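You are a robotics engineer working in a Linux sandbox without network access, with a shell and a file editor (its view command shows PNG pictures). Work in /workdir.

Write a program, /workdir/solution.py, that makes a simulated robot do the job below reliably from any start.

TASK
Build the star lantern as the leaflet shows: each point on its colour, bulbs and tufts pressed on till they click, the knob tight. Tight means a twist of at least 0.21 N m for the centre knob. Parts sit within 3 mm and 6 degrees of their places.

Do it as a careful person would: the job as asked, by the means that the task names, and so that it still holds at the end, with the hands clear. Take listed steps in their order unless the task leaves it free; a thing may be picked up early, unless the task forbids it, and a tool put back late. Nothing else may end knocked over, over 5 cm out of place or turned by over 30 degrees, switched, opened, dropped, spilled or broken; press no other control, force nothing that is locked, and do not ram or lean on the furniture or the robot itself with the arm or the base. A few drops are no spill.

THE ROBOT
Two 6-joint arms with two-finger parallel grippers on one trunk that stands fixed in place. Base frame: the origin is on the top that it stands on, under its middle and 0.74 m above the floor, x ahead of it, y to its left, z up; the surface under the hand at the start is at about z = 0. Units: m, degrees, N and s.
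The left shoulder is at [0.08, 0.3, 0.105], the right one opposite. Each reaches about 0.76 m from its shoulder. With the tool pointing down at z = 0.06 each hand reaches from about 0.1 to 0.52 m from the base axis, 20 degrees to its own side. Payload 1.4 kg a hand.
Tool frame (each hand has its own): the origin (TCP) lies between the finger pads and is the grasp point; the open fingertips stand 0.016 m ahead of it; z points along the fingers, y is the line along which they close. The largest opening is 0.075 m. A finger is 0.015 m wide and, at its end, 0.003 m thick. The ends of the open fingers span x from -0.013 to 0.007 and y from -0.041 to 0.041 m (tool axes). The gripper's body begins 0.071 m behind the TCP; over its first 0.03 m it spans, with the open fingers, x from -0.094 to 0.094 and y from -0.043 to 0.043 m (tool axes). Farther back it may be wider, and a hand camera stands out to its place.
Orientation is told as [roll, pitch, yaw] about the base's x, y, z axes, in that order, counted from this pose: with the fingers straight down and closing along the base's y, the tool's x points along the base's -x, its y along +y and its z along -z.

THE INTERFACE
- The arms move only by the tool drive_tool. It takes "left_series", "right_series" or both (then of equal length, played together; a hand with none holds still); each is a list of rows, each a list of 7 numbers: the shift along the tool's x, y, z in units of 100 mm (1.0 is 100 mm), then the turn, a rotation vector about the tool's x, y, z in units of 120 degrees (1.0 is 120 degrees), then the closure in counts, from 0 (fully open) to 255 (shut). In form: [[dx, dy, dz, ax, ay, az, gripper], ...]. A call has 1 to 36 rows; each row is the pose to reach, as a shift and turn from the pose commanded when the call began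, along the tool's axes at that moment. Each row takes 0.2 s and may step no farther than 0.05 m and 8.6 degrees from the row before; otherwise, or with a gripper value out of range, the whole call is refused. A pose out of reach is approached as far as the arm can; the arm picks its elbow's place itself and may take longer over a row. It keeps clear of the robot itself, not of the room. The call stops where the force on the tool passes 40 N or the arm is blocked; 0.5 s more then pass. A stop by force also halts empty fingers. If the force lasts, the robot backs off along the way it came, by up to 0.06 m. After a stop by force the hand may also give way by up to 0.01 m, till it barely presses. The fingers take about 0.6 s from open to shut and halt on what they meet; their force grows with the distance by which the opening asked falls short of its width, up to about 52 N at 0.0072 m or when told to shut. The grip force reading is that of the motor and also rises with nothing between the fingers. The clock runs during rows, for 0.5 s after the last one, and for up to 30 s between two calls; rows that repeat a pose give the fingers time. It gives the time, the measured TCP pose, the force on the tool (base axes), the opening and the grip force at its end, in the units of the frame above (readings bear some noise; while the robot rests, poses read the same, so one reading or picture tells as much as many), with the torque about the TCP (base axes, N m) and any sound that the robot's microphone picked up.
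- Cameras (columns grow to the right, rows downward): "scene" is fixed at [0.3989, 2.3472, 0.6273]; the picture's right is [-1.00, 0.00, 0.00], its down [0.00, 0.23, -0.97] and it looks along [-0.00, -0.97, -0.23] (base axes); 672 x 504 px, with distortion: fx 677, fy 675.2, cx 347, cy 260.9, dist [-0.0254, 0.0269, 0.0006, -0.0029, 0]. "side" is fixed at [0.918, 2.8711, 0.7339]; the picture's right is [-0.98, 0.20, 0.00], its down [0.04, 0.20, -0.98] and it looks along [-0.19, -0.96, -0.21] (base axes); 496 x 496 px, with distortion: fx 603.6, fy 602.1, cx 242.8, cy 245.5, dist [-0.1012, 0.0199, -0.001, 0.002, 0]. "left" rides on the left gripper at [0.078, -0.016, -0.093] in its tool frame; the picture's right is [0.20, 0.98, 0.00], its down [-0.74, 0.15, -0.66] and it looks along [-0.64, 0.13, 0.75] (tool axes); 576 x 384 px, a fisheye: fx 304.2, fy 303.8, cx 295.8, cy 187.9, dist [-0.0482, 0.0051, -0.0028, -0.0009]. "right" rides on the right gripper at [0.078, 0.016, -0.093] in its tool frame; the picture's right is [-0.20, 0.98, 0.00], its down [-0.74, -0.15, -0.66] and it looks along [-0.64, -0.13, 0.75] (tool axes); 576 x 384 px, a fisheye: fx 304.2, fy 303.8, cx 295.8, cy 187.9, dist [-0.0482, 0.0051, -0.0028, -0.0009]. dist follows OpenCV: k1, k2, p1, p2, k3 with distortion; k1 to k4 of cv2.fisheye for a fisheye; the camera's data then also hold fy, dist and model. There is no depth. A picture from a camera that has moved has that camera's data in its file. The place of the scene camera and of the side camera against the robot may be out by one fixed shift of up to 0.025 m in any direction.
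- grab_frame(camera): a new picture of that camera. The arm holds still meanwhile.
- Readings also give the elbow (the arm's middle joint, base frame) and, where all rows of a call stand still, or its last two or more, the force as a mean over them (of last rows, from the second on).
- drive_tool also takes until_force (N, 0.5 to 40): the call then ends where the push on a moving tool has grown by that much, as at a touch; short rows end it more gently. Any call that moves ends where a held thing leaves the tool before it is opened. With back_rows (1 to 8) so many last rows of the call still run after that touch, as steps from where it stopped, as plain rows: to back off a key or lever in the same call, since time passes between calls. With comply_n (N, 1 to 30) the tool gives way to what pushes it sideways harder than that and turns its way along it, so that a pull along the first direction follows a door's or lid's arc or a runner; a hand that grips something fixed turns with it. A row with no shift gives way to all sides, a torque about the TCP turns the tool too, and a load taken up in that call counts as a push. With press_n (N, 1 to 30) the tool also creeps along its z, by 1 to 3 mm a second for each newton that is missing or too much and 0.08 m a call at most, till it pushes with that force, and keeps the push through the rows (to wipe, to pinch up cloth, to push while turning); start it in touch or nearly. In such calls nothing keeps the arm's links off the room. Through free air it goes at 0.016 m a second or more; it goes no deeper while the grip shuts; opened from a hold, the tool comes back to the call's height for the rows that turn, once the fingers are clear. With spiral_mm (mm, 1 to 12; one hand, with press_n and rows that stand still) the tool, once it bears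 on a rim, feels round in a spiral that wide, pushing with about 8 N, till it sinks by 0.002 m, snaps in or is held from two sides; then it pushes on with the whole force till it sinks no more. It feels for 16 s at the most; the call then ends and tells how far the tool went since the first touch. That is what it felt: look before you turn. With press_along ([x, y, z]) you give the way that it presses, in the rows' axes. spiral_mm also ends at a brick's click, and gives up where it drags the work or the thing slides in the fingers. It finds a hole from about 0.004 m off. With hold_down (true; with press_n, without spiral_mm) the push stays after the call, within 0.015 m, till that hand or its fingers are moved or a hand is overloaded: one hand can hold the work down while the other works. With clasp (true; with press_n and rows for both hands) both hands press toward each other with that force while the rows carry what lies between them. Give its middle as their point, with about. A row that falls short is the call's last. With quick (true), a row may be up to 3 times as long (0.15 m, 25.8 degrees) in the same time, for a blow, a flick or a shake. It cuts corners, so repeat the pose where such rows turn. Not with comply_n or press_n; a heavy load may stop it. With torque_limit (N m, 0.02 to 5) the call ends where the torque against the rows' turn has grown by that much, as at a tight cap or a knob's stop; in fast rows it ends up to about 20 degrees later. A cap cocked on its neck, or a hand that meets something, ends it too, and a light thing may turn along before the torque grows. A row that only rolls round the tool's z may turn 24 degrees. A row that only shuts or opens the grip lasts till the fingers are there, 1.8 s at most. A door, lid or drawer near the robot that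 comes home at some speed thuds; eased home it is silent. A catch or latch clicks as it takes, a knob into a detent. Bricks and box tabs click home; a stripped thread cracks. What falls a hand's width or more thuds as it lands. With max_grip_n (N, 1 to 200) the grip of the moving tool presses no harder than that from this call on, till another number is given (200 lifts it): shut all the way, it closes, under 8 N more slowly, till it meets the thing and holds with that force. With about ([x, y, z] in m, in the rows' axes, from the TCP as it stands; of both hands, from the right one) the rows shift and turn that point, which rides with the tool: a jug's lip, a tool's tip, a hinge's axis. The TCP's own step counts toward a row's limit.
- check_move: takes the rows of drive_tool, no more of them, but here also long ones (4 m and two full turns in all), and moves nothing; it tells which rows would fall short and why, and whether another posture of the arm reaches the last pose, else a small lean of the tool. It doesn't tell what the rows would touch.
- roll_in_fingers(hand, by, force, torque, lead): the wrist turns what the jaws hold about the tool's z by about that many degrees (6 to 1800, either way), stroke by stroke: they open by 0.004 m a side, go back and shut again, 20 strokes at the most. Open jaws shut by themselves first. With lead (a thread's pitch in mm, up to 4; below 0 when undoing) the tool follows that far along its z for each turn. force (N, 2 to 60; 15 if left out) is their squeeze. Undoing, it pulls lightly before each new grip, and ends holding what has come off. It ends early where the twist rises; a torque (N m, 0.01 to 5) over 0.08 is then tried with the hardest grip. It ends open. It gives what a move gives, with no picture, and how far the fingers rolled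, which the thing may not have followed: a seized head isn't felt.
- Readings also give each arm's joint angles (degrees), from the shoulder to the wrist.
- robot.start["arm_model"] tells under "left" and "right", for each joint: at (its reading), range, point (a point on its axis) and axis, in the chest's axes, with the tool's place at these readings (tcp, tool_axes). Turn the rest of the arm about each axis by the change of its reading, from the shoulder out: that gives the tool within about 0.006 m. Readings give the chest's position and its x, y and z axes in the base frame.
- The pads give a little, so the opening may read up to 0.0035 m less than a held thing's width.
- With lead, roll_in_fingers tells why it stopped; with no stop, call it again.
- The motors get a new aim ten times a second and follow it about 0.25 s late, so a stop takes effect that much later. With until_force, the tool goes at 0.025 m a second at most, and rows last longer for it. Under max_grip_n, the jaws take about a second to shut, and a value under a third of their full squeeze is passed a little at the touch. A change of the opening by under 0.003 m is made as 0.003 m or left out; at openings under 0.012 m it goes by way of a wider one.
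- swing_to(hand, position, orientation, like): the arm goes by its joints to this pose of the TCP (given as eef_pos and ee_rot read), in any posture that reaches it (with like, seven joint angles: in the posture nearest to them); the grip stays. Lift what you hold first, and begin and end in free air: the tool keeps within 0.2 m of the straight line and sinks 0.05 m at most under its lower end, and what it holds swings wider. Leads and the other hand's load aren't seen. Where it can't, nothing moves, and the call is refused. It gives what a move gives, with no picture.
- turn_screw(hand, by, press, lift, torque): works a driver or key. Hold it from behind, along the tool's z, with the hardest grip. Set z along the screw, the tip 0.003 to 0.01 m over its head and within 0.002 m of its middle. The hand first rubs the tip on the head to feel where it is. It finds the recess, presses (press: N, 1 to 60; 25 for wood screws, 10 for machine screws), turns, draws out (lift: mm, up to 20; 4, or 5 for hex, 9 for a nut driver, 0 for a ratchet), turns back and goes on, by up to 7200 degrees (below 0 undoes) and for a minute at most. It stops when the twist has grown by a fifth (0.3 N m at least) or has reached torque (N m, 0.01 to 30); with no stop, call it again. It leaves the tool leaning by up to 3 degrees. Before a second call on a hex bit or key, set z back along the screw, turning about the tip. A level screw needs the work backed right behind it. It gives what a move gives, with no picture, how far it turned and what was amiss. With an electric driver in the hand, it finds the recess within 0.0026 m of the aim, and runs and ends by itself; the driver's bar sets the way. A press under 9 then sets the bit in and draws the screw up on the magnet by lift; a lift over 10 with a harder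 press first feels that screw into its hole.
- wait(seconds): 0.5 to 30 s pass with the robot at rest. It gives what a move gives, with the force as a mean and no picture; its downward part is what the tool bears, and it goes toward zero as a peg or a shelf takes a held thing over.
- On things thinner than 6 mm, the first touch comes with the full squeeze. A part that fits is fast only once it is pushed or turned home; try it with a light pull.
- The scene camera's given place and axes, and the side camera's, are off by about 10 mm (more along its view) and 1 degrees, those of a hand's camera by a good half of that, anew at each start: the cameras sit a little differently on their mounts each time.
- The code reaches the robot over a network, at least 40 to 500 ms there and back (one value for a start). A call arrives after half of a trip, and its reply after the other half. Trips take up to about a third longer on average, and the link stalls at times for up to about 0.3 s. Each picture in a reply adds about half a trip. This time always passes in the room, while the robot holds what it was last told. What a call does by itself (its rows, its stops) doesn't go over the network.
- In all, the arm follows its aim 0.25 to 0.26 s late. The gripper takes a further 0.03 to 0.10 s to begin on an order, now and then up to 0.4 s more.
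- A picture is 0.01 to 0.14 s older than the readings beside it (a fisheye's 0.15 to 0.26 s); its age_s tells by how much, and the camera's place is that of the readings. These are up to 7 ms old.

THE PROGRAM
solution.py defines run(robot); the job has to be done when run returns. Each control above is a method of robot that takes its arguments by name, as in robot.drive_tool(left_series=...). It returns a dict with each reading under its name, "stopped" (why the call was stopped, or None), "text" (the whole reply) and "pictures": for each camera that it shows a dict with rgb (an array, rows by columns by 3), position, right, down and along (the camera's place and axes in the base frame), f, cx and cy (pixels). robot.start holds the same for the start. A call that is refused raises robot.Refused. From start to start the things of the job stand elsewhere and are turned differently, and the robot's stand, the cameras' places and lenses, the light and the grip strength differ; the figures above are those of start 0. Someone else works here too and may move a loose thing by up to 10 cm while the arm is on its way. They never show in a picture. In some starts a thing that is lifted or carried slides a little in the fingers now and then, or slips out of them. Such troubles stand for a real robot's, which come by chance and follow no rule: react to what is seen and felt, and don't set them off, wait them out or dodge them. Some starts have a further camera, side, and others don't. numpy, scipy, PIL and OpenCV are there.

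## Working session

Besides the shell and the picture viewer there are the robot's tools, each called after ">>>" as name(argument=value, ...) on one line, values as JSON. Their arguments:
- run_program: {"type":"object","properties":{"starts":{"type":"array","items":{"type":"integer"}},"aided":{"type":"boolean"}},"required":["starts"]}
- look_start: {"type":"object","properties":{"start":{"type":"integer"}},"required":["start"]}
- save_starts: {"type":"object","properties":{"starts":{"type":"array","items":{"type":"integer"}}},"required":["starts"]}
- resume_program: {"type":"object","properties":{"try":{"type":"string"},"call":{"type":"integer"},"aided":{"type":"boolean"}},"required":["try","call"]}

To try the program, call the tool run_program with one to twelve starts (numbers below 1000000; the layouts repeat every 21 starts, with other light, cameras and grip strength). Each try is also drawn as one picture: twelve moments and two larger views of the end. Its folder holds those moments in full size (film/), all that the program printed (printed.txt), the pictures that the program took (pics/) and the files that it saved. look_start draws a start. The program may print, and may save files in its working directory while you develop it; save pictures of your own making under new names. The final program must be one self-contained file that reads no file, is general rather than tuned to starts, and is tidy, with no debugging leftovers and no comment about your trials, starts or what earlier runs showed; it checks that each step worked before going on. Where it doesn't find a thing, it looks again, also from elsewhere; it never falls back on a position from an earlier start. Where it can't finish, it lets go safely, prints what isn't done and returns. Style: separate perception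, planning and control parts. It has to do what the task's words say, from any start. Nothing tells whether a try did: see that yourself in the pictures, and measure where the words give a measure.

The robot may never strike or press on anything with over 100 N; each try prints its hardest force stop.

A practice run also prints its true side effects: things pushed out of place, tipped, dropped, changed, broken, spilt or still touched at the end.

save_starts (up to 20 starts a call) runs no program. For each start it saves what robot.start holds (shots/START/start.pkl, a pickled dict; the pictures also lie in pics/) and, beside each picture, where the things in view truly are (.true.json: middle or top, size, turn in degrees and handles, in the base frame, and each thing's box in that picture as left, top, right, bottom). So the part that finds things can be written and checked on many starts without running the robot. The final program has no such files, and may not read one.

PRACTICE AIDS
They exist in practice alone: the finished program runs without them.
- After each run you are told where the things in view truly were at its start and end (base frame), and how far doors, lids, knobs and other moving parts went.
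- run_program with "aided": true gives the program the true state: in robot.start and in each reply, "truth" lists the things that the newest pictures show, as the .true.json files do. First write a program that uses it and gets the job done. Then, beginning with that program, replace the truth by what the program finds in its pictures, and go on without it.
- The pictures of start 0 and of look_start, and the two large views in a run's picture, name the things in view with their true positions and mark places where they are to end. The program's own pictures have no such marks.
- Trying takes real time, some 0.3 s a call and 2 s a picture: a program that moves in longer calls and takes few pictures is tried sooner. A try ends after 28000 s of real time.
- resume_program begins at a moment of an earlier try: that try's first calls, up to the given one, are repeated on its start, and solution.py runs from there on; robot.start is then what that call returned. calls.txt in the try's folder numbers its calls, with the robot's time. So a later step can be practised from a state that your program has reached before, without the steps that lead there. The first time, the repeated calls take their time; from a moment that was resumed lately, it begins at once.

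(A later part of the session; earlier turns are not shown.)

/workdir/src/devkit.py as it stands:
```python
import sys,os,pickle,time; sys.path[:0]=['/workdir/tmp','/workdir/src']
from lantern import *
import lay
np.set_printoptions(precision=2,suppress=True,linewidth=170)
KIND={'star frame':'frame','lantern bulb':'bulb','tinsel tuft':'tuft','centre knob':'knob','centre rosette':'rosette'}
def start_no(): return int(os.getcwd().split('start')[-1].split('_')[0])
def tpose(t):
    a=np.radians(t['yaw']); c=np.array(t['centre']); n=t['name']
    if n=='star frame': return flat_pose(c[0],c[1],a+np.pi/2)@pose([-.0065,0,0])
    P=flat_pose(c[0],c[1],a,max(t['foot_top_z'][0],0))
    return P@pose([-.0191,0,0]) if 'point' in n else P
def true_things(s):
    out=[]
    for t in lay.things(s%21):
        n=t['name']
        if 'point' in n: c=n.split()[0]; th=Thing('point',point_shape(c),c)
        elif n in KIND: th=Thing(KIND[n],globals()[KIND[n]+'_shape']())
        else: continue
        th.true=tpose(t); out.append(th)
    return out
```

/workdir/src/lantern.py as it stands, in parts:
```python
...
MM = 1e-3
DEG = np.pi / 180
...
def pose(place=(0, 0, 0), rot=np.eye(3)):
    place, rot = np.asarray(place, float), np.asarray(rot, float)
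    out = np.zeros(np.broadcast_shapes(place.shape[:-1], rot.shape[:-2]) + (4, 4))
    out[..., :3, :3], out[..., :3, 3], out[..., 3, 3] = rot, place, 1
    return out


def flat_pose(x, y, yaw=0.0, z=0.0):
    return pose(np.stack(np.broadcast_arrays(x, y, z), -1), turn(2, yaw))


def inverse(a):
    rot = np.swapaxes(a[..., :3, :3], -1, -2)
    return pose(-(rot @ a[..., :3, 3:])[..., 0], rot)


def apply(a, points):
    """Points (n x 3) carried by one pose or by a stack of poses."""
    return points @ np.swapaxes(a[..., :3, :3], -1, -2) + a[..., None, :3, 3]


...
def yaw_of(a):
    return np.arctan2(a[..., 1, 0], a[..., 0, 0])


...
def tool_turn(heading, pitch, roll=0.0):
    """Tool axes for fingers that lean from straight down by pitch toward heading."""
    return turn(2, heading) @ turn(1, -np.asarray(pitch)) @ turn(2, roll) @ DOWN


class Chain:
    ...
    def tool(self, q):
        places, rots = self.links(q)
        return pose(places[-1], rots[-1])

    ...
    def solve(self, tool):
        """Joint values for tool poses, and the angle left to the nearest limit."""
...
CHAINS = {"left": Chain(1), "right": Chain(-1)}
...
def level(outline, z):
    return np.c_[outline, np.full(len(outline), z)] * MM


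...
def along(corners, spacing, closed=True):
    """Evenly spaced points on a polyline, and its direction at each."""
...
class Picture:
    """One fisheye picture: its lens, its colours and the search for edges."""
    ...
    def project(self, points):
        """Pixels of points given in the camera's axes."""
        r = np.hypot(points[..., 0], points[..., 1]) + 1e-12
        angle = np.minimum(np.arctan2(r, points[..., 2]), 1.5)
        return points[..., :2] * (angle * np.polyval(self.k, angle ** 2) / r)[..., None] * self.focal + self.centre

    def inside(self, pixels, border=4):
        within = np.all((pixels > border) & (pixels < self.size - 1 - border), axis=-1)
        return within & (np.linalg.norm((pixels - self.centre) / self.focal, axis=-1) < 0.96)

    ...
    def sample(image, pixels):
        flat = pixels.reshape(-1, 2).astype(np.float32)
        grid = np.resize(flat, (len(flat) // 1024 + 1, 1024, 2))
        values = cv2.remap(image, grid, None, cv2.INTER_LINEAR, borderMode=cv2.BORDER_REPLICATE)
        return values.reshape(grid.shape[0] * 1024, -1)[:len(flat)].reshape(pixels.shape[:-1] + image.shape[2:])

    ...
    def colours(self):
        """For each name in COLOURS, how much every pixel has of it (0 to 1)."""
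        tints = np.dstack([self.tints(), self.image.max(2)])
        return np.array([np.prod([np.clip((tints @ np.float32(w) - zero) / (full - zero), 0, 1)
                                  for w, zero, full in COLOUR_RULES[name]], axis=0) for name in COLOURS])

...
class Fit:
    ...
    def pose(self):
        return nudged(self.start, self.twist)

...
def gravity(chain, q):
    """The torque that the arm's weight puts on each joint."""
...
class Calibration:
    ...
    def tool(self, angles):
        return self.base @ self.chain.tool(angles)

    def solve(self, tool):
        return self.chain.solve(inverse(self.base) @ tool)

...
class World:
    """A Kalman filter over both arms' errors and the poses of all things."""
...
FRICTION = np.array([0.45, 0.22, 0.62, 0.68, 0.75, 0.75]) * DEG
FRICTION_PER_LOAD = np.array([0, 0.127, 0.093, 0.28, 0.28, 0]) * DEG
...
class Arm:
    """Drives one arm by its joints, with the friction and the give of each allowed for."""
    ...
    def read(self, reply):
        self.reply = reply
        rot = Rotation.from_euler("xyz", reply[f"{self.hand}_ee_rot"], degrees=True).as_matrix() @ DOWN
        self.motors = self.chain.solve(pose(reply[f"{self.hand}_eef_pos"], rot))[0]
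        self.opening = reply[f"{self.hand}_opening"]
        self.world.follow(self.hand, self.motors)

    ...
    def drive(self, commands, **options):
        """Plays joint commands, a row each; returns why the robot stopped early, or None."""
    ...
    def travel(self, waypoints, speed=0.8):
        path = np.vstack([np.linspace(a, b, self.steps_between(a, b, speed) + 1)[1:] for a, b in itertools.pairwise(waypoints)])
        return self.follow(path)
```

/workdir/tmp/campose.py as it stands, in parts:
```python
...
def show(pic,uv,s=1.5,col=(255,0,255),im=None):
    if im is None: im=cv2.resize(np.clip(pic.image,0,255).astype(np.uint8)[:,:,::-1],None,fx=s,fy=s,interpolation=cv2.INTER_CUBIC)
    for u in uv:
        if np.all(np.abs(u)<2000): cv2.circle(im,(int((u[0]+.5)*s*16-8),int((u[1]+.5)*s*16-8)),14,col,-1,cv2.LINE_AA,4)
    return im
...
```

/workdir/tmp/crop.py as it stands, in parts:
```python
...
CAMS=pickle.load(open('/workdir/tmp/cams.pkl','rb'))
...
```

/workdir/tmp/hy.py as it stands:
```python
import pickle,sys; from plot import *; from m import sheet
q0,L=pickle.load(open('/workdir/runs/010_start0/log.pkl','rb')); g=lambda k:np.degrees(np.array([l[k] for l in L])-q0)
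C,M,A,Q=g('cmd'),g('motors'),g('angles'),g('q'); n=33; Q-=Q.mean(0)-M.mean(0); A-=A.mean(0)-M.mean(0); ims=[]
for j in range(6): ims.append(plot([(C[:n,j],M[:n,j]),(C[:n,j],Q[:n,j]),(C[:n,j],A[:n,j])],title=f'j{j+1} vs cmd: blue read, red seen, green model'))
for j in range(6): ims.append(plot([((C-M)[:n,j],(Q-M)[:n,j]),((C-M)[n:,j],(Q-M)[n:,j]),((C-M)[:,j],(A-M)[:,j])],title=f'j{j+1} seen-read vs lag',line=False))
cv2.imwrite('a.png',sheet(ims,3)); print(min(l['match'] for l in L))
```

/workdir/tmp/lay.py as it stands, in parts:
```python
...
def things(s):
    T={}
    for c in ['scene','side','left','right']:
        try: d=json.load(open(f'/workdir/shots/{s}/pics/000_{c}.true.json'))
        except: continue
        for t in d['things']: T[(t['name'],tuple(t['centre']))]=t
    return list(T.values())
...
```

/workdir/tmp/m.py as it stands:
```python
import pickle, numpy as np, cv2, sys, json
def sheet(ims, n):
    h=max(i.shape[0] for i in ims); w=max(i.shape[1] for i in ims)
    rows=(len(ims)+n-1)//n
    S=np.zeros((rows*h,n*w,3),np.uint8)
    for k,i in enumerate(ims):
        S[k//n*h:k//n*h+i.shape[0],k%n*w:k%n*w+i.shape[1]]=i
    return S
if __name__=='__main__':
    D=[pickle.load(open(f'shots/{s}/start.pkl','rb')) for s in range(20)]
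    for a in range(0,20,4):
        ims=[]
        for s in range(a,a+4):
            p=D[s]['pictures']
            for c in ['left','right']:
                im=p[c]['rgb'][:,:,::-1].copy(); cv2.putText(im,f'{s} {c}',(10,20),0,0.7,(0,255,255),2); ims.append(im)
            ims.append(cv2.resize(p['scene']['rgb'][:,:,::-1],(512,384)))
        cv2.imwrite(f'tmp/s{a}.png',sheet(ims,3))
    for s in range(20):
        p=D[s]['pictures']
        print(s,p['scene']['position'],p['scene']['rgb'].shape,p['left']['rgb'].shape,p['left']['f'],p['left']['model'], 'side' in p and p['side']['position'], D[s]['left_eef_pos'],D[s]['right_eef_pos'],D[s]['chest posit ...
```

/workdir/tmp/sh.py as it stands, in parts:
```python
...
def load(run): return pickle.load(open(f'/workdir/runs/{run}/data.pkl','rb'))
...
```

>>> run_program(starts=[0])

```text
start 0: the program ran to its end; ended at 124 s after 135 calls; force stops 0; side effects: none; picture: runs/010_start0/film.png
truly, at the start (base frame, m): star frame middle [0.471, 0.162, 0.039], turned -129.0 degrees; red star point middle [0.639, 0.358, 0.032], turned 45.0 degrees; yellow star point middle [0.35, -0.033, 0.032], turned -42.0 degrees; green star point middle [0.718, 0.282, 0.032], turned 49.0 degrees; blue star point middle [0.531, 0.47, 0.032], turned 47.0 degrees; white star point middle [0.303, -0.145, 0.032], turned -48.0 degrees; centre rosette middle [0.194, -0.241, 0.009], turned -152.0 degrees; lantern bulb middle [0.236, 0.254, 0.022], turned -132.0 degrees; lantern bulb middle [0.208, 0.222, 0.022], turned -132.0 degrees; lantern bulb middle [0.18, 0.191, 0.022], turned -132.0 degrees; lantern bulb middle [0.152, 0.16, 0.022], turned -132.0 degrees; lantern bulb middle [0.125, 0.128, 0.022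], turned -132.0 degrees; tinsel tuft middle [0.264, 0.083, 0.014], turned -130.0 degrees; tinsel tuft middle [0.208, 0.046, 0.014], turned -111.0 degrees; tinsel tuft middle [0.239, -0.028, 0.014], turned -138.0 degrees; tinsel tuft middle [0.182, -0.13, 0.014], turned -134.0 degrees
truly, at the end (base frame, m): star frame middle [0.471, 0.162, 0.039], turned -129.0 degrees; red star point middle [0.639, 0.358, 0.032], turned 45.0 degrees; yellow star point middle [0.35, -0.033, 0.032], turned -42.0 degrees; green star point middle [0.718, 0.282, 0.032], turned 49.0 degrees; blue star point middle [0.531, 0.47, 0.032], turned 47.0 degrees; white star point middle [0.303, -0.145, 0.032], turned -48.0 degrees; centre rosette middle [0.194, -0.241, 0.009], turned -152.0 degrees; lantern bulb middle [0.236, 0.254, 0.022], turned -132.0 degrees; lantern bulb middle [0.208, 0.222, 0.022], turned -132.0 degrees; lantern bulb middle [0.18, 0.191, 0.022], turned -132.0 degrees; lantern bulb middle [0.152, 0.16, 0.022], turned -132.0 degrees; lantern bulb middle [0.125, 0.128, 0.022], turned -132.0 degrees; tinsel tuft middle [0.264, 0.083, 0.014], turned -130.0 degrees; tinsel tuft middle [0.208, 0.046, 0.014], turned -111.0 degrees; tinsel tuft middle [0.239, -0.028, 0.014], turned -138.0 degrees; tinsel tuft middle [0.182, -0.13, 0.014], turned -134.0 degrees
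0.21737049230977457 [0.41 0.2  0.18]
0.46128477431932424 [0.38 0.17 0.16]
0.18992763931680168 [0.45 0.17 0.14]
0.37020259309962283 [0.44 0.18 0.14]
```

```bash
cd /workdir/tmp; python hy.py
```

```text
0.8806888068880688
```

View /workdir/tmp/a.png

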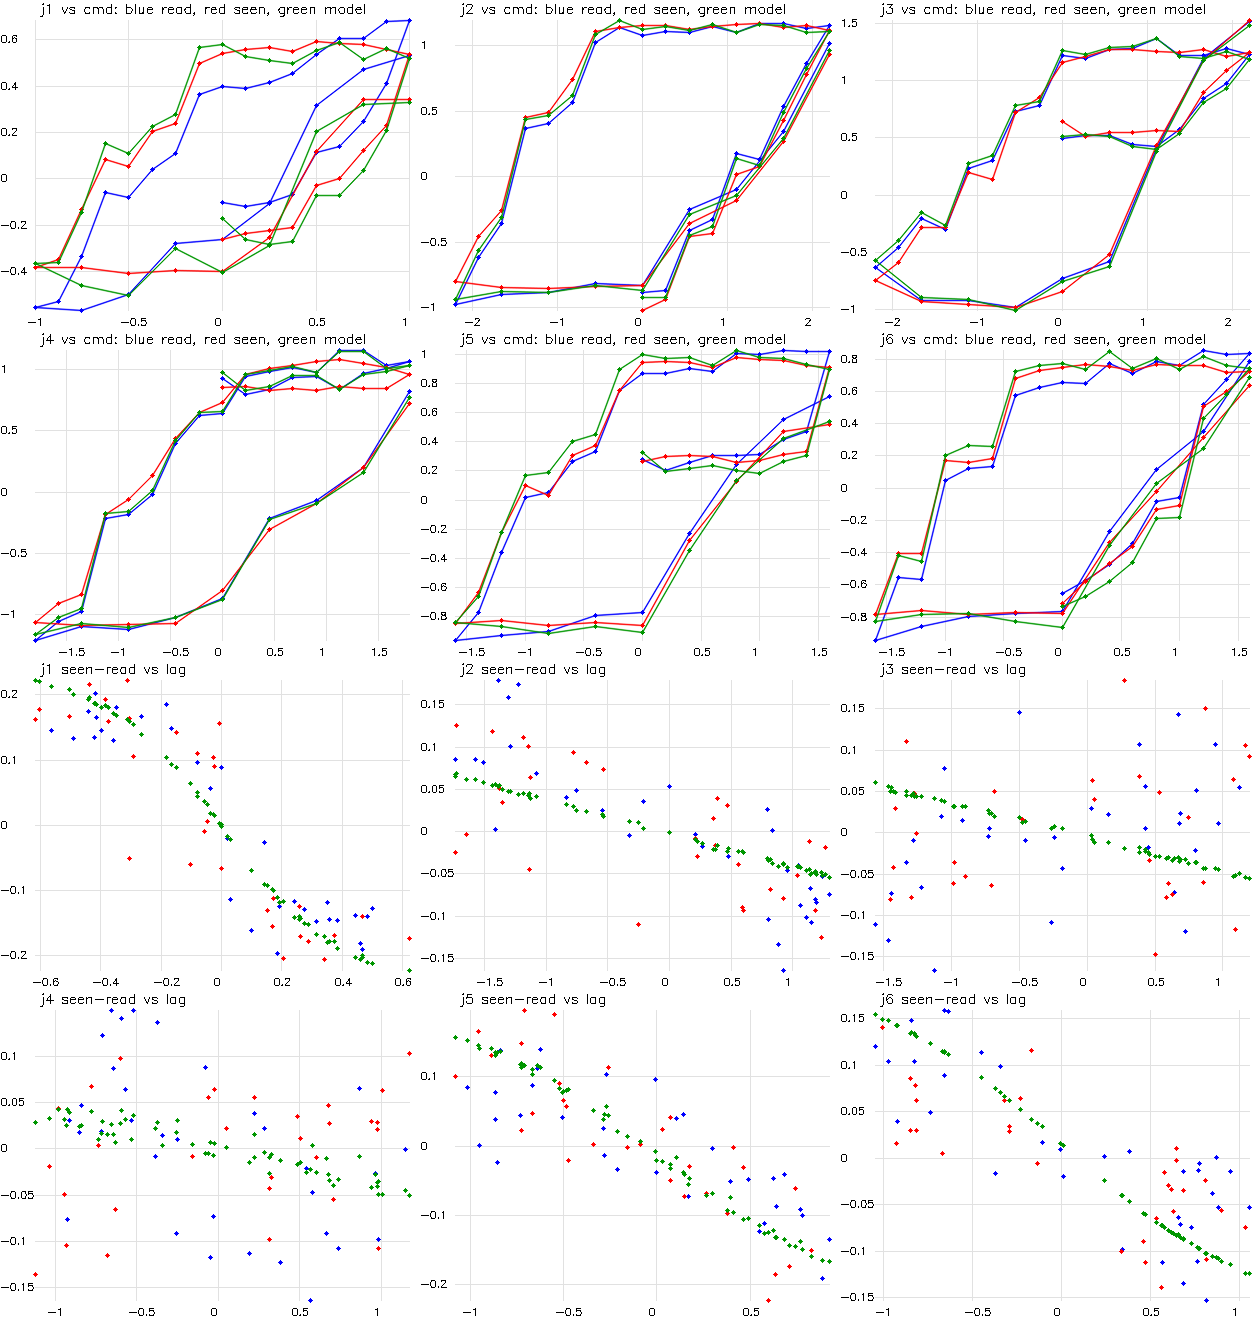

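```bash
cd /workdir && cat > solution.py <<'E'
import sys; sys.path[:0]=['/workdir/src']
from devkit import *
def run(robot):
    s=start_no(); rng=np.random.default_rng(s); W=World([]); A={h:Arm(robot,h,W) for h in CHAINS}; a=A['left']; ch=a.chain
    q0=ch.solve(pose([.45,.4,.14],tool_turn(.2,.3)))[0]; a.travel([a.angles,q0]); LOG={}
    band=FRICTION+FRICTION_PER_LOAD*np.abs(gravity(ch,q0))
    for name,back,rows in [('step1',1,[0,0,1,1,1]),('step.5',.5,[0,0,1,1,1]),('ramp1',1,[0,0,.6,1,1,1]),('ramp2',2,[0,0,.4,.7,.9,1,1,1]),('quick',1,[0,1,1,1]),('dither',.6,None)]:
        E=[]
        for k in range(14):
            q=q0+rng.normal(0,.3*DEG,6); lo=q-band-back*DEG; hi=q+band
            if rows: a.drive([lo+(hi-lo)*u for u in rows])
            else: a.drive([q+(band+back*DEG)*u for u in [1,1,-1,-1,.85,.85,-.7,-.7,.55,.55,-.4,-.4,0,0]])
            E.append(np.degrees(a.angles-q))
        print(name,np.mean(E,0),np.std(E,0))
E
```

```text
(no output)
```

>>> run_program(starts=[0,3])

```text
start 0: the program ran to its end; ended at 207 s after 85 calls; force stops 0; side effects: none; picture: runs/011_start0/film.png
truly, at the start (base frame, m): star frame middle [0.471, 0.162, 0.039], turned -129.0 degrees; red star point middle [0.639, 0.358, 0.032], turned 45.0 degrees; yellow star point middle [0.35, -0.033, 0.032], turned -42.0 degrees; green star point middle [0.718, 0.282, 0.032], turned 49.0 degrees; blue star point middle [0.531, 0.47, 0.032], turned 47.0 degrees; white star point middle [0.303, -0.145, 0.032], turned -48.0 degrees; centre rosette middle [0.194, -0.241, 0.009], turned -152.0 degrees; lantern bulb middle [0.236, 0.254, 0.022], turned -132.0 degrees; lantern bulb middle [0.208, 0.222, 0.022], turned -132.0 degrees; lantern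 bulb middle [0.18, 0.191, 0.022], turned -132.0 degrees; lantern bulb middle [0.152, 0.16, 0.022], turned -132.0 degrees; lantern bulb middle [0.125, 0.128, 0.022], turned -132.0 degrees; tinsel tuft middle [0.264, 0.083, 0.014], turned -130.0 degrees; tinsel tuft middle [0.208, 0.046, 0.014], turned -111.0 degrees; tinsel tuft middle [0.239, -0.028, 0.014], turned -138.0 degrees; tinsel tuft middle [0.182, -0.13, 0.014], turned -134.0 degrees
truly, at the end (base frame, m): star frame middle [0.471, 0.162, 0.039], turned -129.0 degrees; red star point middle [0.639, 0.358, 0.032], turned 45.0 degrees; yellow star point middle [0.35, -0.033, 0.032], turned -42.0 degrees; green star point middle [0.718, 0.282, 0.032], turned 49.0 degrees; blue star point middle [0.531, 0.47, 0.032], turned 47.0 degrees; white star point middle [0.303, -0.145, 0.032], turned -48.0 degrees; centre rosette middle [0.194, -0.241, 0.009], turned -152.0 degrees; lantern bulb middle [0.236, 0.254, 0.022], turned -132.0 degrees; lantern bulb middle [0.208, 0.222, 0.022], turned -132.0 degrees; lantern bulb middle [0.18, 0.191, 0.022], turned -132.0 degrees; lantern bulb middle [0.152, 0.16, 0.022], turned -132.0 degrees; lantern bulb middle [0.125, 0.128, 0.022], turned -132.0 degrees; tinsel tuft middle [0.264, 0.083, 0.014], turned -130.0 degrees; tinsel tuft middle [0.208, 0.046, 0.014], turned -111.0 degrees; tinsel tuft middle [0.239, -0.028, 0.014], turned -138.0 degrees; tinsel tuft middle [0.182, -0.13, 0.014], turned -134.0 degrees
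step1 [-0.1   0.79  0.86  0.18 -0.09 -0.19] [0.12 0.19 0.29 0.16 0.16 0.09]
step.5 [-0.16  0.67  0.91  0.21 -0.09 -0.1 ] [0.12 0.16 0.28 0.18 0.12 0.1 ]
ramp1 [-0.05  0.87  0.75  0.28 -0.14 -0.11] [0.18 0.14 0.24 0.22 0.16 0.16]
ramp2 [-0.26  0.74  0.94  0.18 -0.17 -0.22] [0.07 0.18 0.23 0.22 0.09 0.12]
quick [-0.18  0.68  0.83  0.22 -0.13 -0.11] [0.13 0.23 0.33 0.22 0.12 0.14]
dither [-0.04  0.89  0.81  0.26 -0.01  0.11] [0.14 0.17 0.32 0.15 0.08 0.07]

start 3: the program ran to its end; ended at 227 s after 85 calls; force stops 0; side effects: none; picture: runs/011_start3/film.png
truly, at the start (base frame, m): star frame middle [0.477, 0.171, 0.039], turned -131.0 degrees; red star point middle [0.636, 0.372, 0.032], turned 54.0 degrees; yellow star point middle [0.356, -0.035, 0.032], turned -34.0 degrees; green star point middle [0.773, 0.258, 0.032], turned 47.0 degrees; blue star point middle [0.562, 0.464, 0.032], turned 54.0 degrees; white star point middle [0.279, -0.119, 0.032], turned -42.0 degrees; centre rosette middle [0.2, -0.263, 0.009], turned -104.0 degrees; lantern bulb middle [0.225, 0.082, 0.022], turned -143.0 degrees; lantern bulb middle [0.192, 0.057, 0.022], turned -143.0 degrees; lantern bulb middle [0.158, 0.032, 0.022], turned -143.0 degrees; lantern bulb middle [0.124, 0.007, 0.022], turned -143.0 degrees; lantern bulb middle [0.091, -0.018, 0.022], turned -143.0 degrees; tinsel tuft middle [0.27, 0.244, 0.014], turned -122.0 degrees; tinsel tuft middle [0.265, 0.052, 0.014], turned -143.0 degrees; tinsel tuft middle [0.146, 0.112, 0.014], turned -120.0 degrees; tinsel tuft middle [0.184, -0.035, 0.014], turned -122.0 degrees
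truly, at the end (base frame, m): star frame middle [0.477, 0.171, 0.039], turned -131.0 degrees; red star point middle [0.636, 0.372, 0.032], turned 54.0 degrees; yellow star point middle [0.356, -0.035, 0.032], turned -34.0 degrees; green star point middle [0.773, 0.258, 0.032], turned 47.0 degrees; blue star point middle [0.562, 0.464, 0.032], turned 54.0 degrees; white star point middle [0.279, -0.119, 0.032], turned -42.0 degrees; centre rosette middle [0.2, -0.263, 0.009], turned -104.0 degrees; lantern bulb middle [0.225, 0.082, 0.022], turned -143.0 degrees; lantern bulb middle [0.192, 0.057, 0.022], turned -143.0 degrees; lantern bulb middle [0.158, 0.032, 0.022], turned -143.0 degrees; lantern bulb middle [0.124, 0.007, 0.022], turned -143.0 degrees; lantern bulb middle [0.091, -0.018, 0.022], turned -143.0 degrees; tinsel tuft middle [0.27, 0.244, 0.014], turned -122.0 degrees; tinsel tuft middle [0.265, 0.052, 0.014], turned -143.0 degrees; tinsel tuft middle [0.146, 0.112, 0.014], turned -120.0 degrees; tinsel tuft middle [0.184, -0.035, 0.014], turned -122.0 degrees
step1 [ 0.04  0.8   0.75  0.13 -0.07 -0.16] [0.24 0.36 0.65 0.41 0.16 0.19]
step.5 [-0.07  0.71  0.77  0.18 -0.06 -0.18] [0.22 0.22 0.5  0.31 0.11 0.13]
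ramp1 [-0.06  0.73  0.94 -0.03 -0.07 -0.22] [0.32 0.39 0.63 0.37 0.14 0.2 ]
ramp2 [-0.21  0.79  0.83  0.09 -0.14 -0.24] [0.17 0.22 0.39 0.26 0.13 0.19]
quick [-0.08  0.55  1.07  0.06 -0.05 -0.19] [0.26 0.27 0.44 0.29 0.14 0.17]
dither [-0.07  0.86  0.63  0.31  0.   -0.  ] [0.22 0.24 0.67 0.15 0.1  0.13]
```

```bash
cd /workdir && cat > solution.py <<'E'
import sys; sys.path[:0]=['/workdir/src']
from devkit import *
def run(robot):
    s=start_no(); rng=np.random.default_rng(s); W=World([]); A={h:Arm(robot,h,W) for h in CHAINS}; a=A['left']; ch=a.chain
    q0=ch.solve(pose([.45,.4,.14],tool_turn(.2,.3)))[0]; a.travel([a.angles,q0]); LOG=[]
    band=FRICTION+FRICTION_PER_LOAD*np.abs(gravity(ch,q0))
    def rec(tag): LOG.append((tag,a.reply['t'],a.command,a.motors,a.reply.get('left_mean force',[0,0,0]),a.reply['left_wrist_torque']))
    lo=q0-band-DEG; hi=q0+band
    for k in range(16): a.drive([lo,lo,hi,hi,hi]); rec('same')
    for k in range(6): a.drive([hi]*4); rec('hold')
    a.drive([q0]*3)
    for k in range(8): a.drive([q0]*5); rec('mid')
    for k in range(8): a.drive([q0+band*.05*(-1)**k]*5); rec('tiny')
    for k in range(8): a.drive([q0+band*.5,q0]+[q0]*4); rec('back')
    for k in range(5): a.read(robot.wait(seconds=1)); rec('wait')
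    for tag,t,c,m,f,tq in LOG: print(tag,t,np.degrees(m-q0),(ch.tool(m)-ch.tool(q0))[:3,3]*1000,f,tq)
E
```

```text
(no output)
```

>>> run_program(starts=[3])

```text
start 3: the program ran to its end; ended at 110 s after 53 calls; force stops 0; side effects: none; picture: runs/012_start3/film.png
truly, at the start (base frame, m): star frame middle [0.477, 0.171, 0.039], turned -131.0 degrees; red star point middle [0.636, 0.372, 0.032], turned 54.0 degrees; yellow star point middle [0.356, -0.035, 0.032], turned -34.0 degrees; green star point middle [0.773, 0.258, 0.032], turned 47.0 degrees; blue star point middle [0.562, 0.464, 0.032], turned 54.0 degrees; white star point middle [0.279, -0.119, 0.032], turned -42.0 degrees; centre rosette middle [0.2, -0.263, 0.009], turned -104.0 degrees; lantern bulb middle [0.225, 0.082, 0.022], turned -143.0 degrees; lantern bulb middle [0.192, 0.057, 0.022], turned -143.0 degrees; lantern bulb middle [0.158, 0.032, 0.022], turned -143.0 degrees; lantern bulb middle [0.124, 0.007, 0.022], turned -143.0 degrees; lantern bulb middle [0.091, -0.018, 0.022], turned -143.0 degrees; tinsel tuft middle [0.27, 0.244, 0.014], turned -122.0 degrees; tinsel tuft middle [0.265, 0.052, 0.014], turned -143.0 degrees; tinsel tuft middle [0.146, 0.112, 0.014], turned -120.0 degrees; tinsel tuft middle [0.184, -0.035, 0.014], turned -122.0 degrees
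truly, at the end (base frame, m): star frame middle [0.477, 0.171, 0.039], turned -131.0 degrees; red star point middle [0.636, 0.372, 0.032], turned 54.0 degrees; yellow star point middle [0.356, -0.035, 0.032], turned -34.0 degrees; green star point middle [0.773, 0.258, 0.032], turned 47.0 degrees; blue star point middle [0.562, 0.464, 0.032], turned 54.0 degrees; white star point middle [0.279, -0.119, 0.032], turned -42.0 degrees; centre rosette middle [0.2, -0.263, 0.009], turned -104.0 degrees; lantern bulb middle [0.225, 0.082, 0.022], turned -143.0 degrees; lantern bulb middle [0.192, 0.057, 0.022], turned -143.0 degrees; lantern bulb middle [0.158, 0.032, 0.022], turned -143.0 degrees; lantern bulb middle [0.124, 0.007, 0.022], turned -143.0 degrees; lantern bulb middle [0.091, -0.018, 0.022], turned -143.0 degrees; tinsel tuft middle [0.27, 0.244, 0.014], turned -122.0 degrees; tinsel tuft middle [0.265, 0.052, 0.014], turned -143.0 degrees; tinsel tuft middle [0.146, 0.112, 0.014], turned -120.0 degrees; tinsel tuft middle [0.184, -0.035, 0.014], turned -122.0 degrees
-2.6, -0.34, -2.22] [0.03, -0.01, -0.02]
mid 65.2 [ 0.03 -0.26  0.74  0.01  0.07  0.  ] [-2.8 -0.7 -1.9] [-2.36, -0.31, -2.11] [-0.01, 0.02, -0.02]
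mid 67.1 [ 0.03 -0.23  0.68  0.04  0.07 -0.  ] [-2.7 -0.7 -1.8] [-2.25, -0.33, -1.92] [0.0, -0.03, 0.06]
tiny 69.0 [ 0.03 -0.2   0.65  0.05  0.07 -0.01] [-2.6 -0.7 -1.8] [0.03, 0.34, -0.09] [-0.02, 0.06, 0.04]
tiny 71.0 [-0.   -0.26  0.55  0.09 -0.03 -0.04] [-2.5 -0.6 -1. ] [-1.72, -0.24, -1.84] [-0.03, -0.01, -0.02]
tiny 72.9 [ 0.17 -0.23  0.55  0.07  0.09  0.03] [-2.6  0.3 -1.2] [0.11, -0.08, -0.12] [-0.02, 0.04, 0.03]
tiny 74.8 [ 0.05 -0.19  0.5   0.08 -0.02  0.01] [-2.3 -0.2 -1.2] [-3.32, -0.86, -2.27] [-0.02, 0.03, -0.02]
tiny 76.7 [ 0.15 -0.18  0.47  0.11  0.08  0.01] [-2.4  0.2 -1.1] [-1.86, -0.25, -1.33] [-0.01, 0.02, 0.02]
tiny 78.7 [ 0.14 -0.16  0.43  0.12  0.08  0.01] [-2.3  0.2 -1.1] [-5.28, -1.2, -3.34] [0.03, -0.02, 0.03]
tiny 80.8 [ 0.15 -0.1   0.33  0.17  0.08  0.01] [-2.1  0.3 -1. ] [-3.06, -0.91, -1.75] [0.02, 0.03, 0.03]
tiny 82.7 [ 0.15 -0.21  0.46  0.04  0.09  0.01] [-2.1  0.3 -0.9] [-4.44, -1.16, -2.51] [0.0, 0.01, 0.0]
back 84.9 [ 0.14 -0.22  0.5   0.01  0.08  0.  ] [-2.1  0.2 -1. ] [-3.84, -1.09, -1.95] [0.03, -0.07, 0.01]
back 87.0 [ 0.13 -0.17  0.43  0.03  0.08 -0.01] [-1.9  0.2 -1. ] [-5.16, -1.09, -2.68] [0.02, -0.01, 0.03]
back 89.2 [ 0.16 -0.15  0.39  0.06  0.09  0.02] [-1.9  0.4 -0.9] [-4.83, -1.47, -2.44] [0.05, -0.02, -0.01]
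back 91.3 [ 0.14 -0.13  0.33  0.09  0.09  0.  ] [-1.8  0.3 -0.8] [-5.4, -1.16, -2.98] [0.03, -0.04, 0.03]
back 93.4 [ 0.02 -0.12  0.28  0.14  0.08 -0.01] [-1.6 -0.5 -0.6] [-2.37, -0.4, -1.06] [-0.05, 0.0, -0.04]
back 95.5 [ 0.   -0.1   0.23  0.17  0.08 -0.03] [-1.5 -0.6 -0.5] [-1.54, -0.3, -0.48] [0.02, -0.01, -0.01]
back 97.7 [ 0.06 -0.1   0.23  0.17  0.09  0.03] [-1.6 -0.2 -0.5] [-3.03, -0.58, -1.8] [0.02, -0.06, 0.0]
back 99.9 [ 0.05 -0.08  0.2   0.18  0.09  0.01] [-1.5 -0.3 -0.5] [-4.73, -1.14, -3.3] [0.01, -0.06, -0.05]
wait 101.9 [ 0.04 -0.14  0.24  0.09  0.09  0.  ] [-1.3 -0.3 -0.3] [-5.51, -1.3, -3.19] [0.03, -0.04, -0.01]
wait 103.8 [ 0.04 -0.13  0.21  0.11  0.09  0.  ] [-1.3 -0.3 -0.2] [-4.15, -0.9, -2.51] [0.05, -0.02, -0.02]
wait 105.7 [ 0.04 -0.1   0.15  0.15  0.09  0.  ] [-1.2 -0.3 -0.1] [-4.05, -0.89, -2.48] [0.0, -0.03, -0.01]
wait 107.7 [ 0.02 -0.09  0.12  0.16  0.08 -0.02] [-1.1 -0.4 -0.1] [-3.86, -0.72, -2.58] [-0.02, -0.03, -0.02]
wait 109.6 [ 0.02 -0.17  0.23  0.03  0.09 -0.02] [-1.  -0.4  0. ] [-3.71, -0.91, -2.5] [-0.01, -0.08, -0.02]
```

```bash
cd /workdir && head -22 runs/012_start3/printed.txt
```

```text
same 4.3 [ 0.59  0.53 -0.06  0.13  0.17  0.35] [-1.   3.8 -3.3] [1.07, -1.08, 2.63] [0.07, -0.08, 0.13]
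same 6.6 [ 0.07  0.51  0.18 -0.2   0.08  0.04] [ 0.4  0.4 -4.2] [-0.02, -1.29, 2.5] [0.11, -0.1, 0.13]
same 9.0 [ 0.34  0.27 -0.26  0.09  0.27 -0.09] [ 0.3  1.7 -0.6] [1.0, -1.04, 2.76] [0.07, -0.06, 0.13]
same 11.3 [ 0.23  0.58 -0.41  0.43  0.27 -0.  ] [-0.2  0.8 -2.1] [-0.96, -1.18, 1.54] [0.07, -0.05, 0.15]
same 13.6 [ 0.09 -0.3   0.66  0.03 -0.03 -0.04] [-2.8  0.  -1.2] [-0.42, -1.05, 2.28] [0.07, -0.11, 0.11]
same 15.9 [ 0.23 -0.1   0.95 -0.44  0.25 -0.1 ] [-1.8  0.4 -3.7] [0.65, -1.46, 2.69] [0.09, -0.07, 0.14]
same 18.2 [ 0.22  0.11  0.62 -0.22  0.27 -0.01] [-1.4  0.4 -3.6] [0.03, -0.91, 2.62] [0.1, -0.08, 0.13]
same 20.5 [-0.05  0.49  0.44 -0.05 -0.2  -0.17] [-1.1 -0.2 -5.4] [-2.51, -1.86, 0.23] [0.07, -0.11, 0.11]
same 22.8 [ 0.24  0.33 -0.2   0.17  0.19  0.01] [-0.1  1.2 -1.3] [1.17, -1.07, 2.91] [0.06, -0.06, 0.17]
same 25.1 [ 0.27  0.25 -0.17  0.32  0.16 -0.06] [-0.9  1.2 -1. ] [0.72, -1.35, 2.75] [0.08, -0.06, 0.12]
same 27.4 [ 0.4   0.67 -0.19 -0.08  0.17 -0.03] [ 0.8  2.6 -3.5] [0.58, -1.08, 2.89] [0.1, -0.05, 0.15]
same 29.7 [ 0.19  0.53 -0.22  0.1   0.37 -0.04] [ 0.6  0.4 -2.5] [0.33, -1.58, 2.85] [0.08, -0.08, 0.12]
same 32.1 [ 0.18  0.22  0.68 -0.31 -0.   -0.24] [-1.3  0.8 -4.6] [0.77, -1.17, 2.43] [0.04, -0.14, 0.11]
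same 34.4 [ 0.04 -0.04  1.18 -0.74  0.12 -0.19] [-1.1 -0.5 -5.1] [0.86, -1.07, 2.77] [0.08, -0.07, 0.11]
same 36.9 [ 0.03  0.53 -0.06  0.12  0.01 -0.2 ] [ 0.   0.  -3.3] [0.2, -1.46, 2.2] [0.05, -0.07, 0.12]
same 39.3 [ 0.35 -0.31  0.83 -0.13  0.13 -0.18] [-3.1  1.2 -1.9] [0.43, -1.37, 2.49] [0.08, -0.11, 0.15]
hold 41.1 [ 0.36 -0.23  0.76  0.06  0.12 -0.16] [-3.6  1.2 -2.2] [-0.84, -0.96, 1.8] [0.06, -0.04, 0.09]
hold 42.9 [ 0.35 -0.24  0.77  0.06  0.12 -0.17] [-3.6  1.1 -2.2] [-1.09, -1.2, 1.73] [0.08, -0.08, 0.1]
hold 44.6 [ 0.35 -0.16  0.72  0.14  0.17  0.02] [-3.7  1.1 -2.5] [-0.9, -1.0, 1.65] [0.08, -0.1, 0.12]
hold 46.3 [ 0.36 -0.19  0.81  0.08  0.17  0.03] [-3.8  1.1 -2.7] [-0.29, -0.65, 2.3] [0.05, -0.08, 0.11]
hold 48.0 [ 0.39 -0.21  0.91  0.    0.18  0.06] [-3.9  1.3 -3. ] [-0.96, -0.83, 1.43] [0.05, -0.05, 0.11]
hold 49.9 [ 0.39 -0.14  0.84  0.1   0.17  0.06] [-4.   1.3 -3.2] [-0.8, -0.76, 1.49] [0.07, -0.05, 0.12]
```

```bash
cd /workdir; cd tmp; cat > leaf.py <<'E'
from crop import *
from lay import things
ims=[]
for run,idx in [('006_start8',[81,77,68,20]),('006_start2',[82,12]),('006_start1',[5,14]),('006_start5',[4])]:
    D=load(run); s=int(run.split('start')[1]); t=[t for t in things(s) if 'leaf' in t['name']][0]; P=flat_pose(*t['centre'][:2],np.radians(t['yaw'])); print(t)
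    for i in idx:
        pic=Picture(D['pics'][i]['pic']); rel=inverse(CAMS[run][0][i])@P
        X=np.vstack([along(level([(-210,-96.5),(210,-96.5),(210,96.5),(-210,96.5)],0),.01)[0]]+[along(np.array([(x,-96.5,0),(x,0,265),(x,96.5,0)])*MM,.01)[0] for x in(-210,210)])
        ims.append(show(pic,pic.project(apply(rel,X)),1)[::-1,::-1])
cv2.imwrite('a.png',sheet(ims,3))
E
python leaf.py; python - <<'E'
import sys; sys.path[:0]=['/workdir/src']
from devkit import *
for s in range(21):
    T=lay.things(s); f=tpose([t for t in T if t['name']=='star frame'][0]); l=[t for t in T if 'leaf' in t['name']]
    if l: l=l[0]; print(s,(inverse(f)@[*l['centre'],1])[:2]*1000,round(l['yaw']-np.degrees(yaw_of(f))),l['yaw'],l['size'],end=' | ')
E
```

```text
9 [291.38  28.95] -87 -180.0 [0.42, 0.193, 0.265] | 10 [320.67  22.7 ] -97 -92.0 [0.42, 0.193, 0.265] | 14 [287.8 -72.1] -86 -87.0 [0.42, 0.193, 0.265] | 20 [ 287.93 -104.65] -91 -136.0 [0.42, 0.193, 0.265] | Traceback (most recent call last):
  File "/workdir/tmp/leaf.py", line 5, in <module>
    D=load(run); s=int(run.split('start')[1]); t=[t for t in things(s) if 'leaf' in t['name']][0]; P=flat_pose(*t['centre'][:2],np.radians(t['yaw'])); print(t)
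                                                 ~~~~~~~~~~~~~~~~~~~~~~~~~~~~~~~~~~~~~~~~~~~~~^^^
IndexError: list index out of range
```

View /workdir/tmp/a.png

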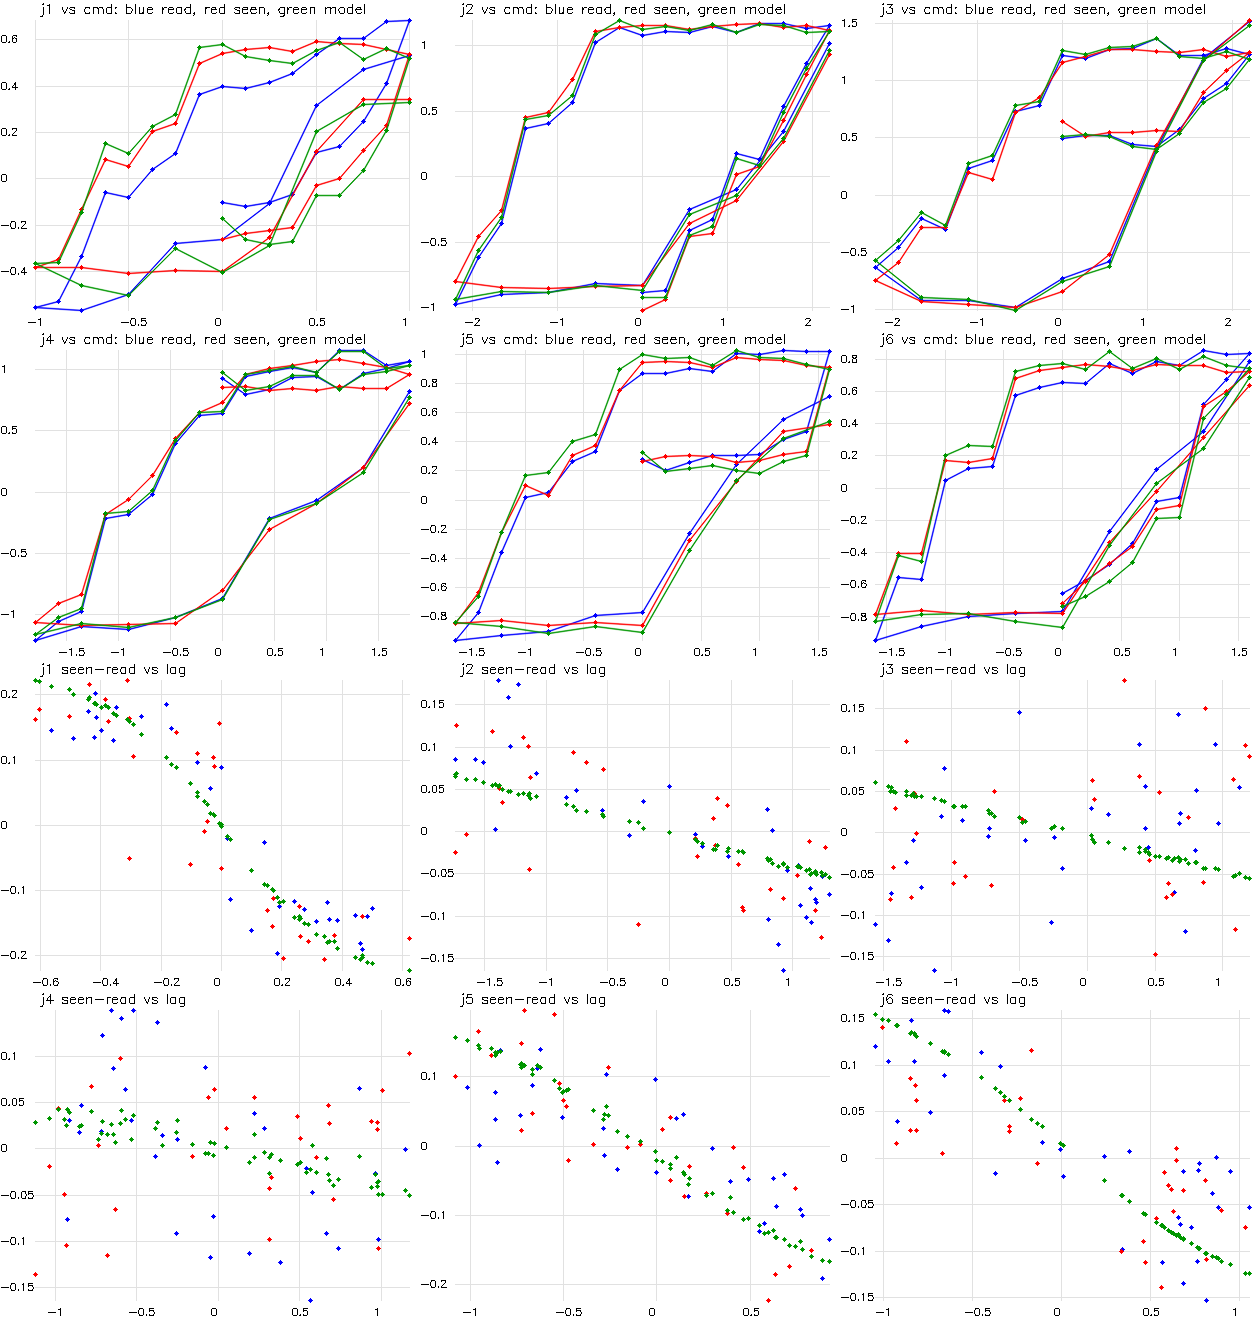

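```bash
cd /workdir/tmp; sed -i "s/t=\[t for t in things(s) if 'leaf' in t\['name'\]\]\[0\];/t=[t for t in alltruth(D,s) if 'leaf' in t['name']]\n    if not t: continue\n    t=t[0];/" leaf.py; rm a.png; python leaf.py
```

```text
Traceback (most recent call last):
  File "/workdir/tmp/leaf.py", line 12, in <module>
    cv2.imwrite('a.png',sheet(ims,3))
                        ~~~~~^^^^^^^
  File "/workdir/tmp/m.py", line 3, in sheet
    h=max(i.shape[0] for i in ims); w=max(i.shape[1] for i in ims)
ValueError: max() iterable argument is empty
```

View /workdir/tmp/a.png

```text
The path /workdir/tmp/a.png does not exist. Please provide a valid path.
```

```bash
cd /workdir/tmp; cat > top.py <<'E'
from crop import *
ims=[]
for run in ['006_start8','006_start2','006_start1','006_start5']:
    D=load(run); cams,th,err=CAMS[run]; F=[P for k,c,P in th if k=='frame'][0]
    g=np.stack(np.meshgrid(np.arange(.5,-.55,-.002),np.arange(.5,-.4,-.002)),-1)[...,::-1]; X=apply(F,np.c_[g.reshape(-1,2),np.zeros(g.size//2)]); acc=np.zeros((len(X),3)); wt=np.zeros(len(X))
    for C,e in zip(cams,D['pics']):
        if (run,e['hand']) in (('006_start5','right'),('006_start1','right')): continue
        pic=Picture(e['pic']); Y=apply(inverse(C),X); uv=pic.project(Y); w=pic.inside(uv)*(1-pic.sample(pic.colours[-1],uv))**4*(.01+pic.sample(pic.colours[0],uv))*(C[2,3]/np.linalg.norm(Y,axis=1)**2)**3
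        acc+=pic.sample(pic.image,uv)*w[:,None]; wt+=w
    im=(acc/(wt[:,None]+1e-12)).reshape(*g.shape[:2],3)[:,:,::-1].astype(np.uint8).copy()
    for k in range(0,530,50): im[k:k+1,::3]=0; im[::3,k:k+1]=0
    ims.append(cv2.resize(im,None,fx=1.5,fy=1.5))
cv2.imwrite('a.png',sheet(ims,2))
E
python top.py
```

```text
(no output)
```

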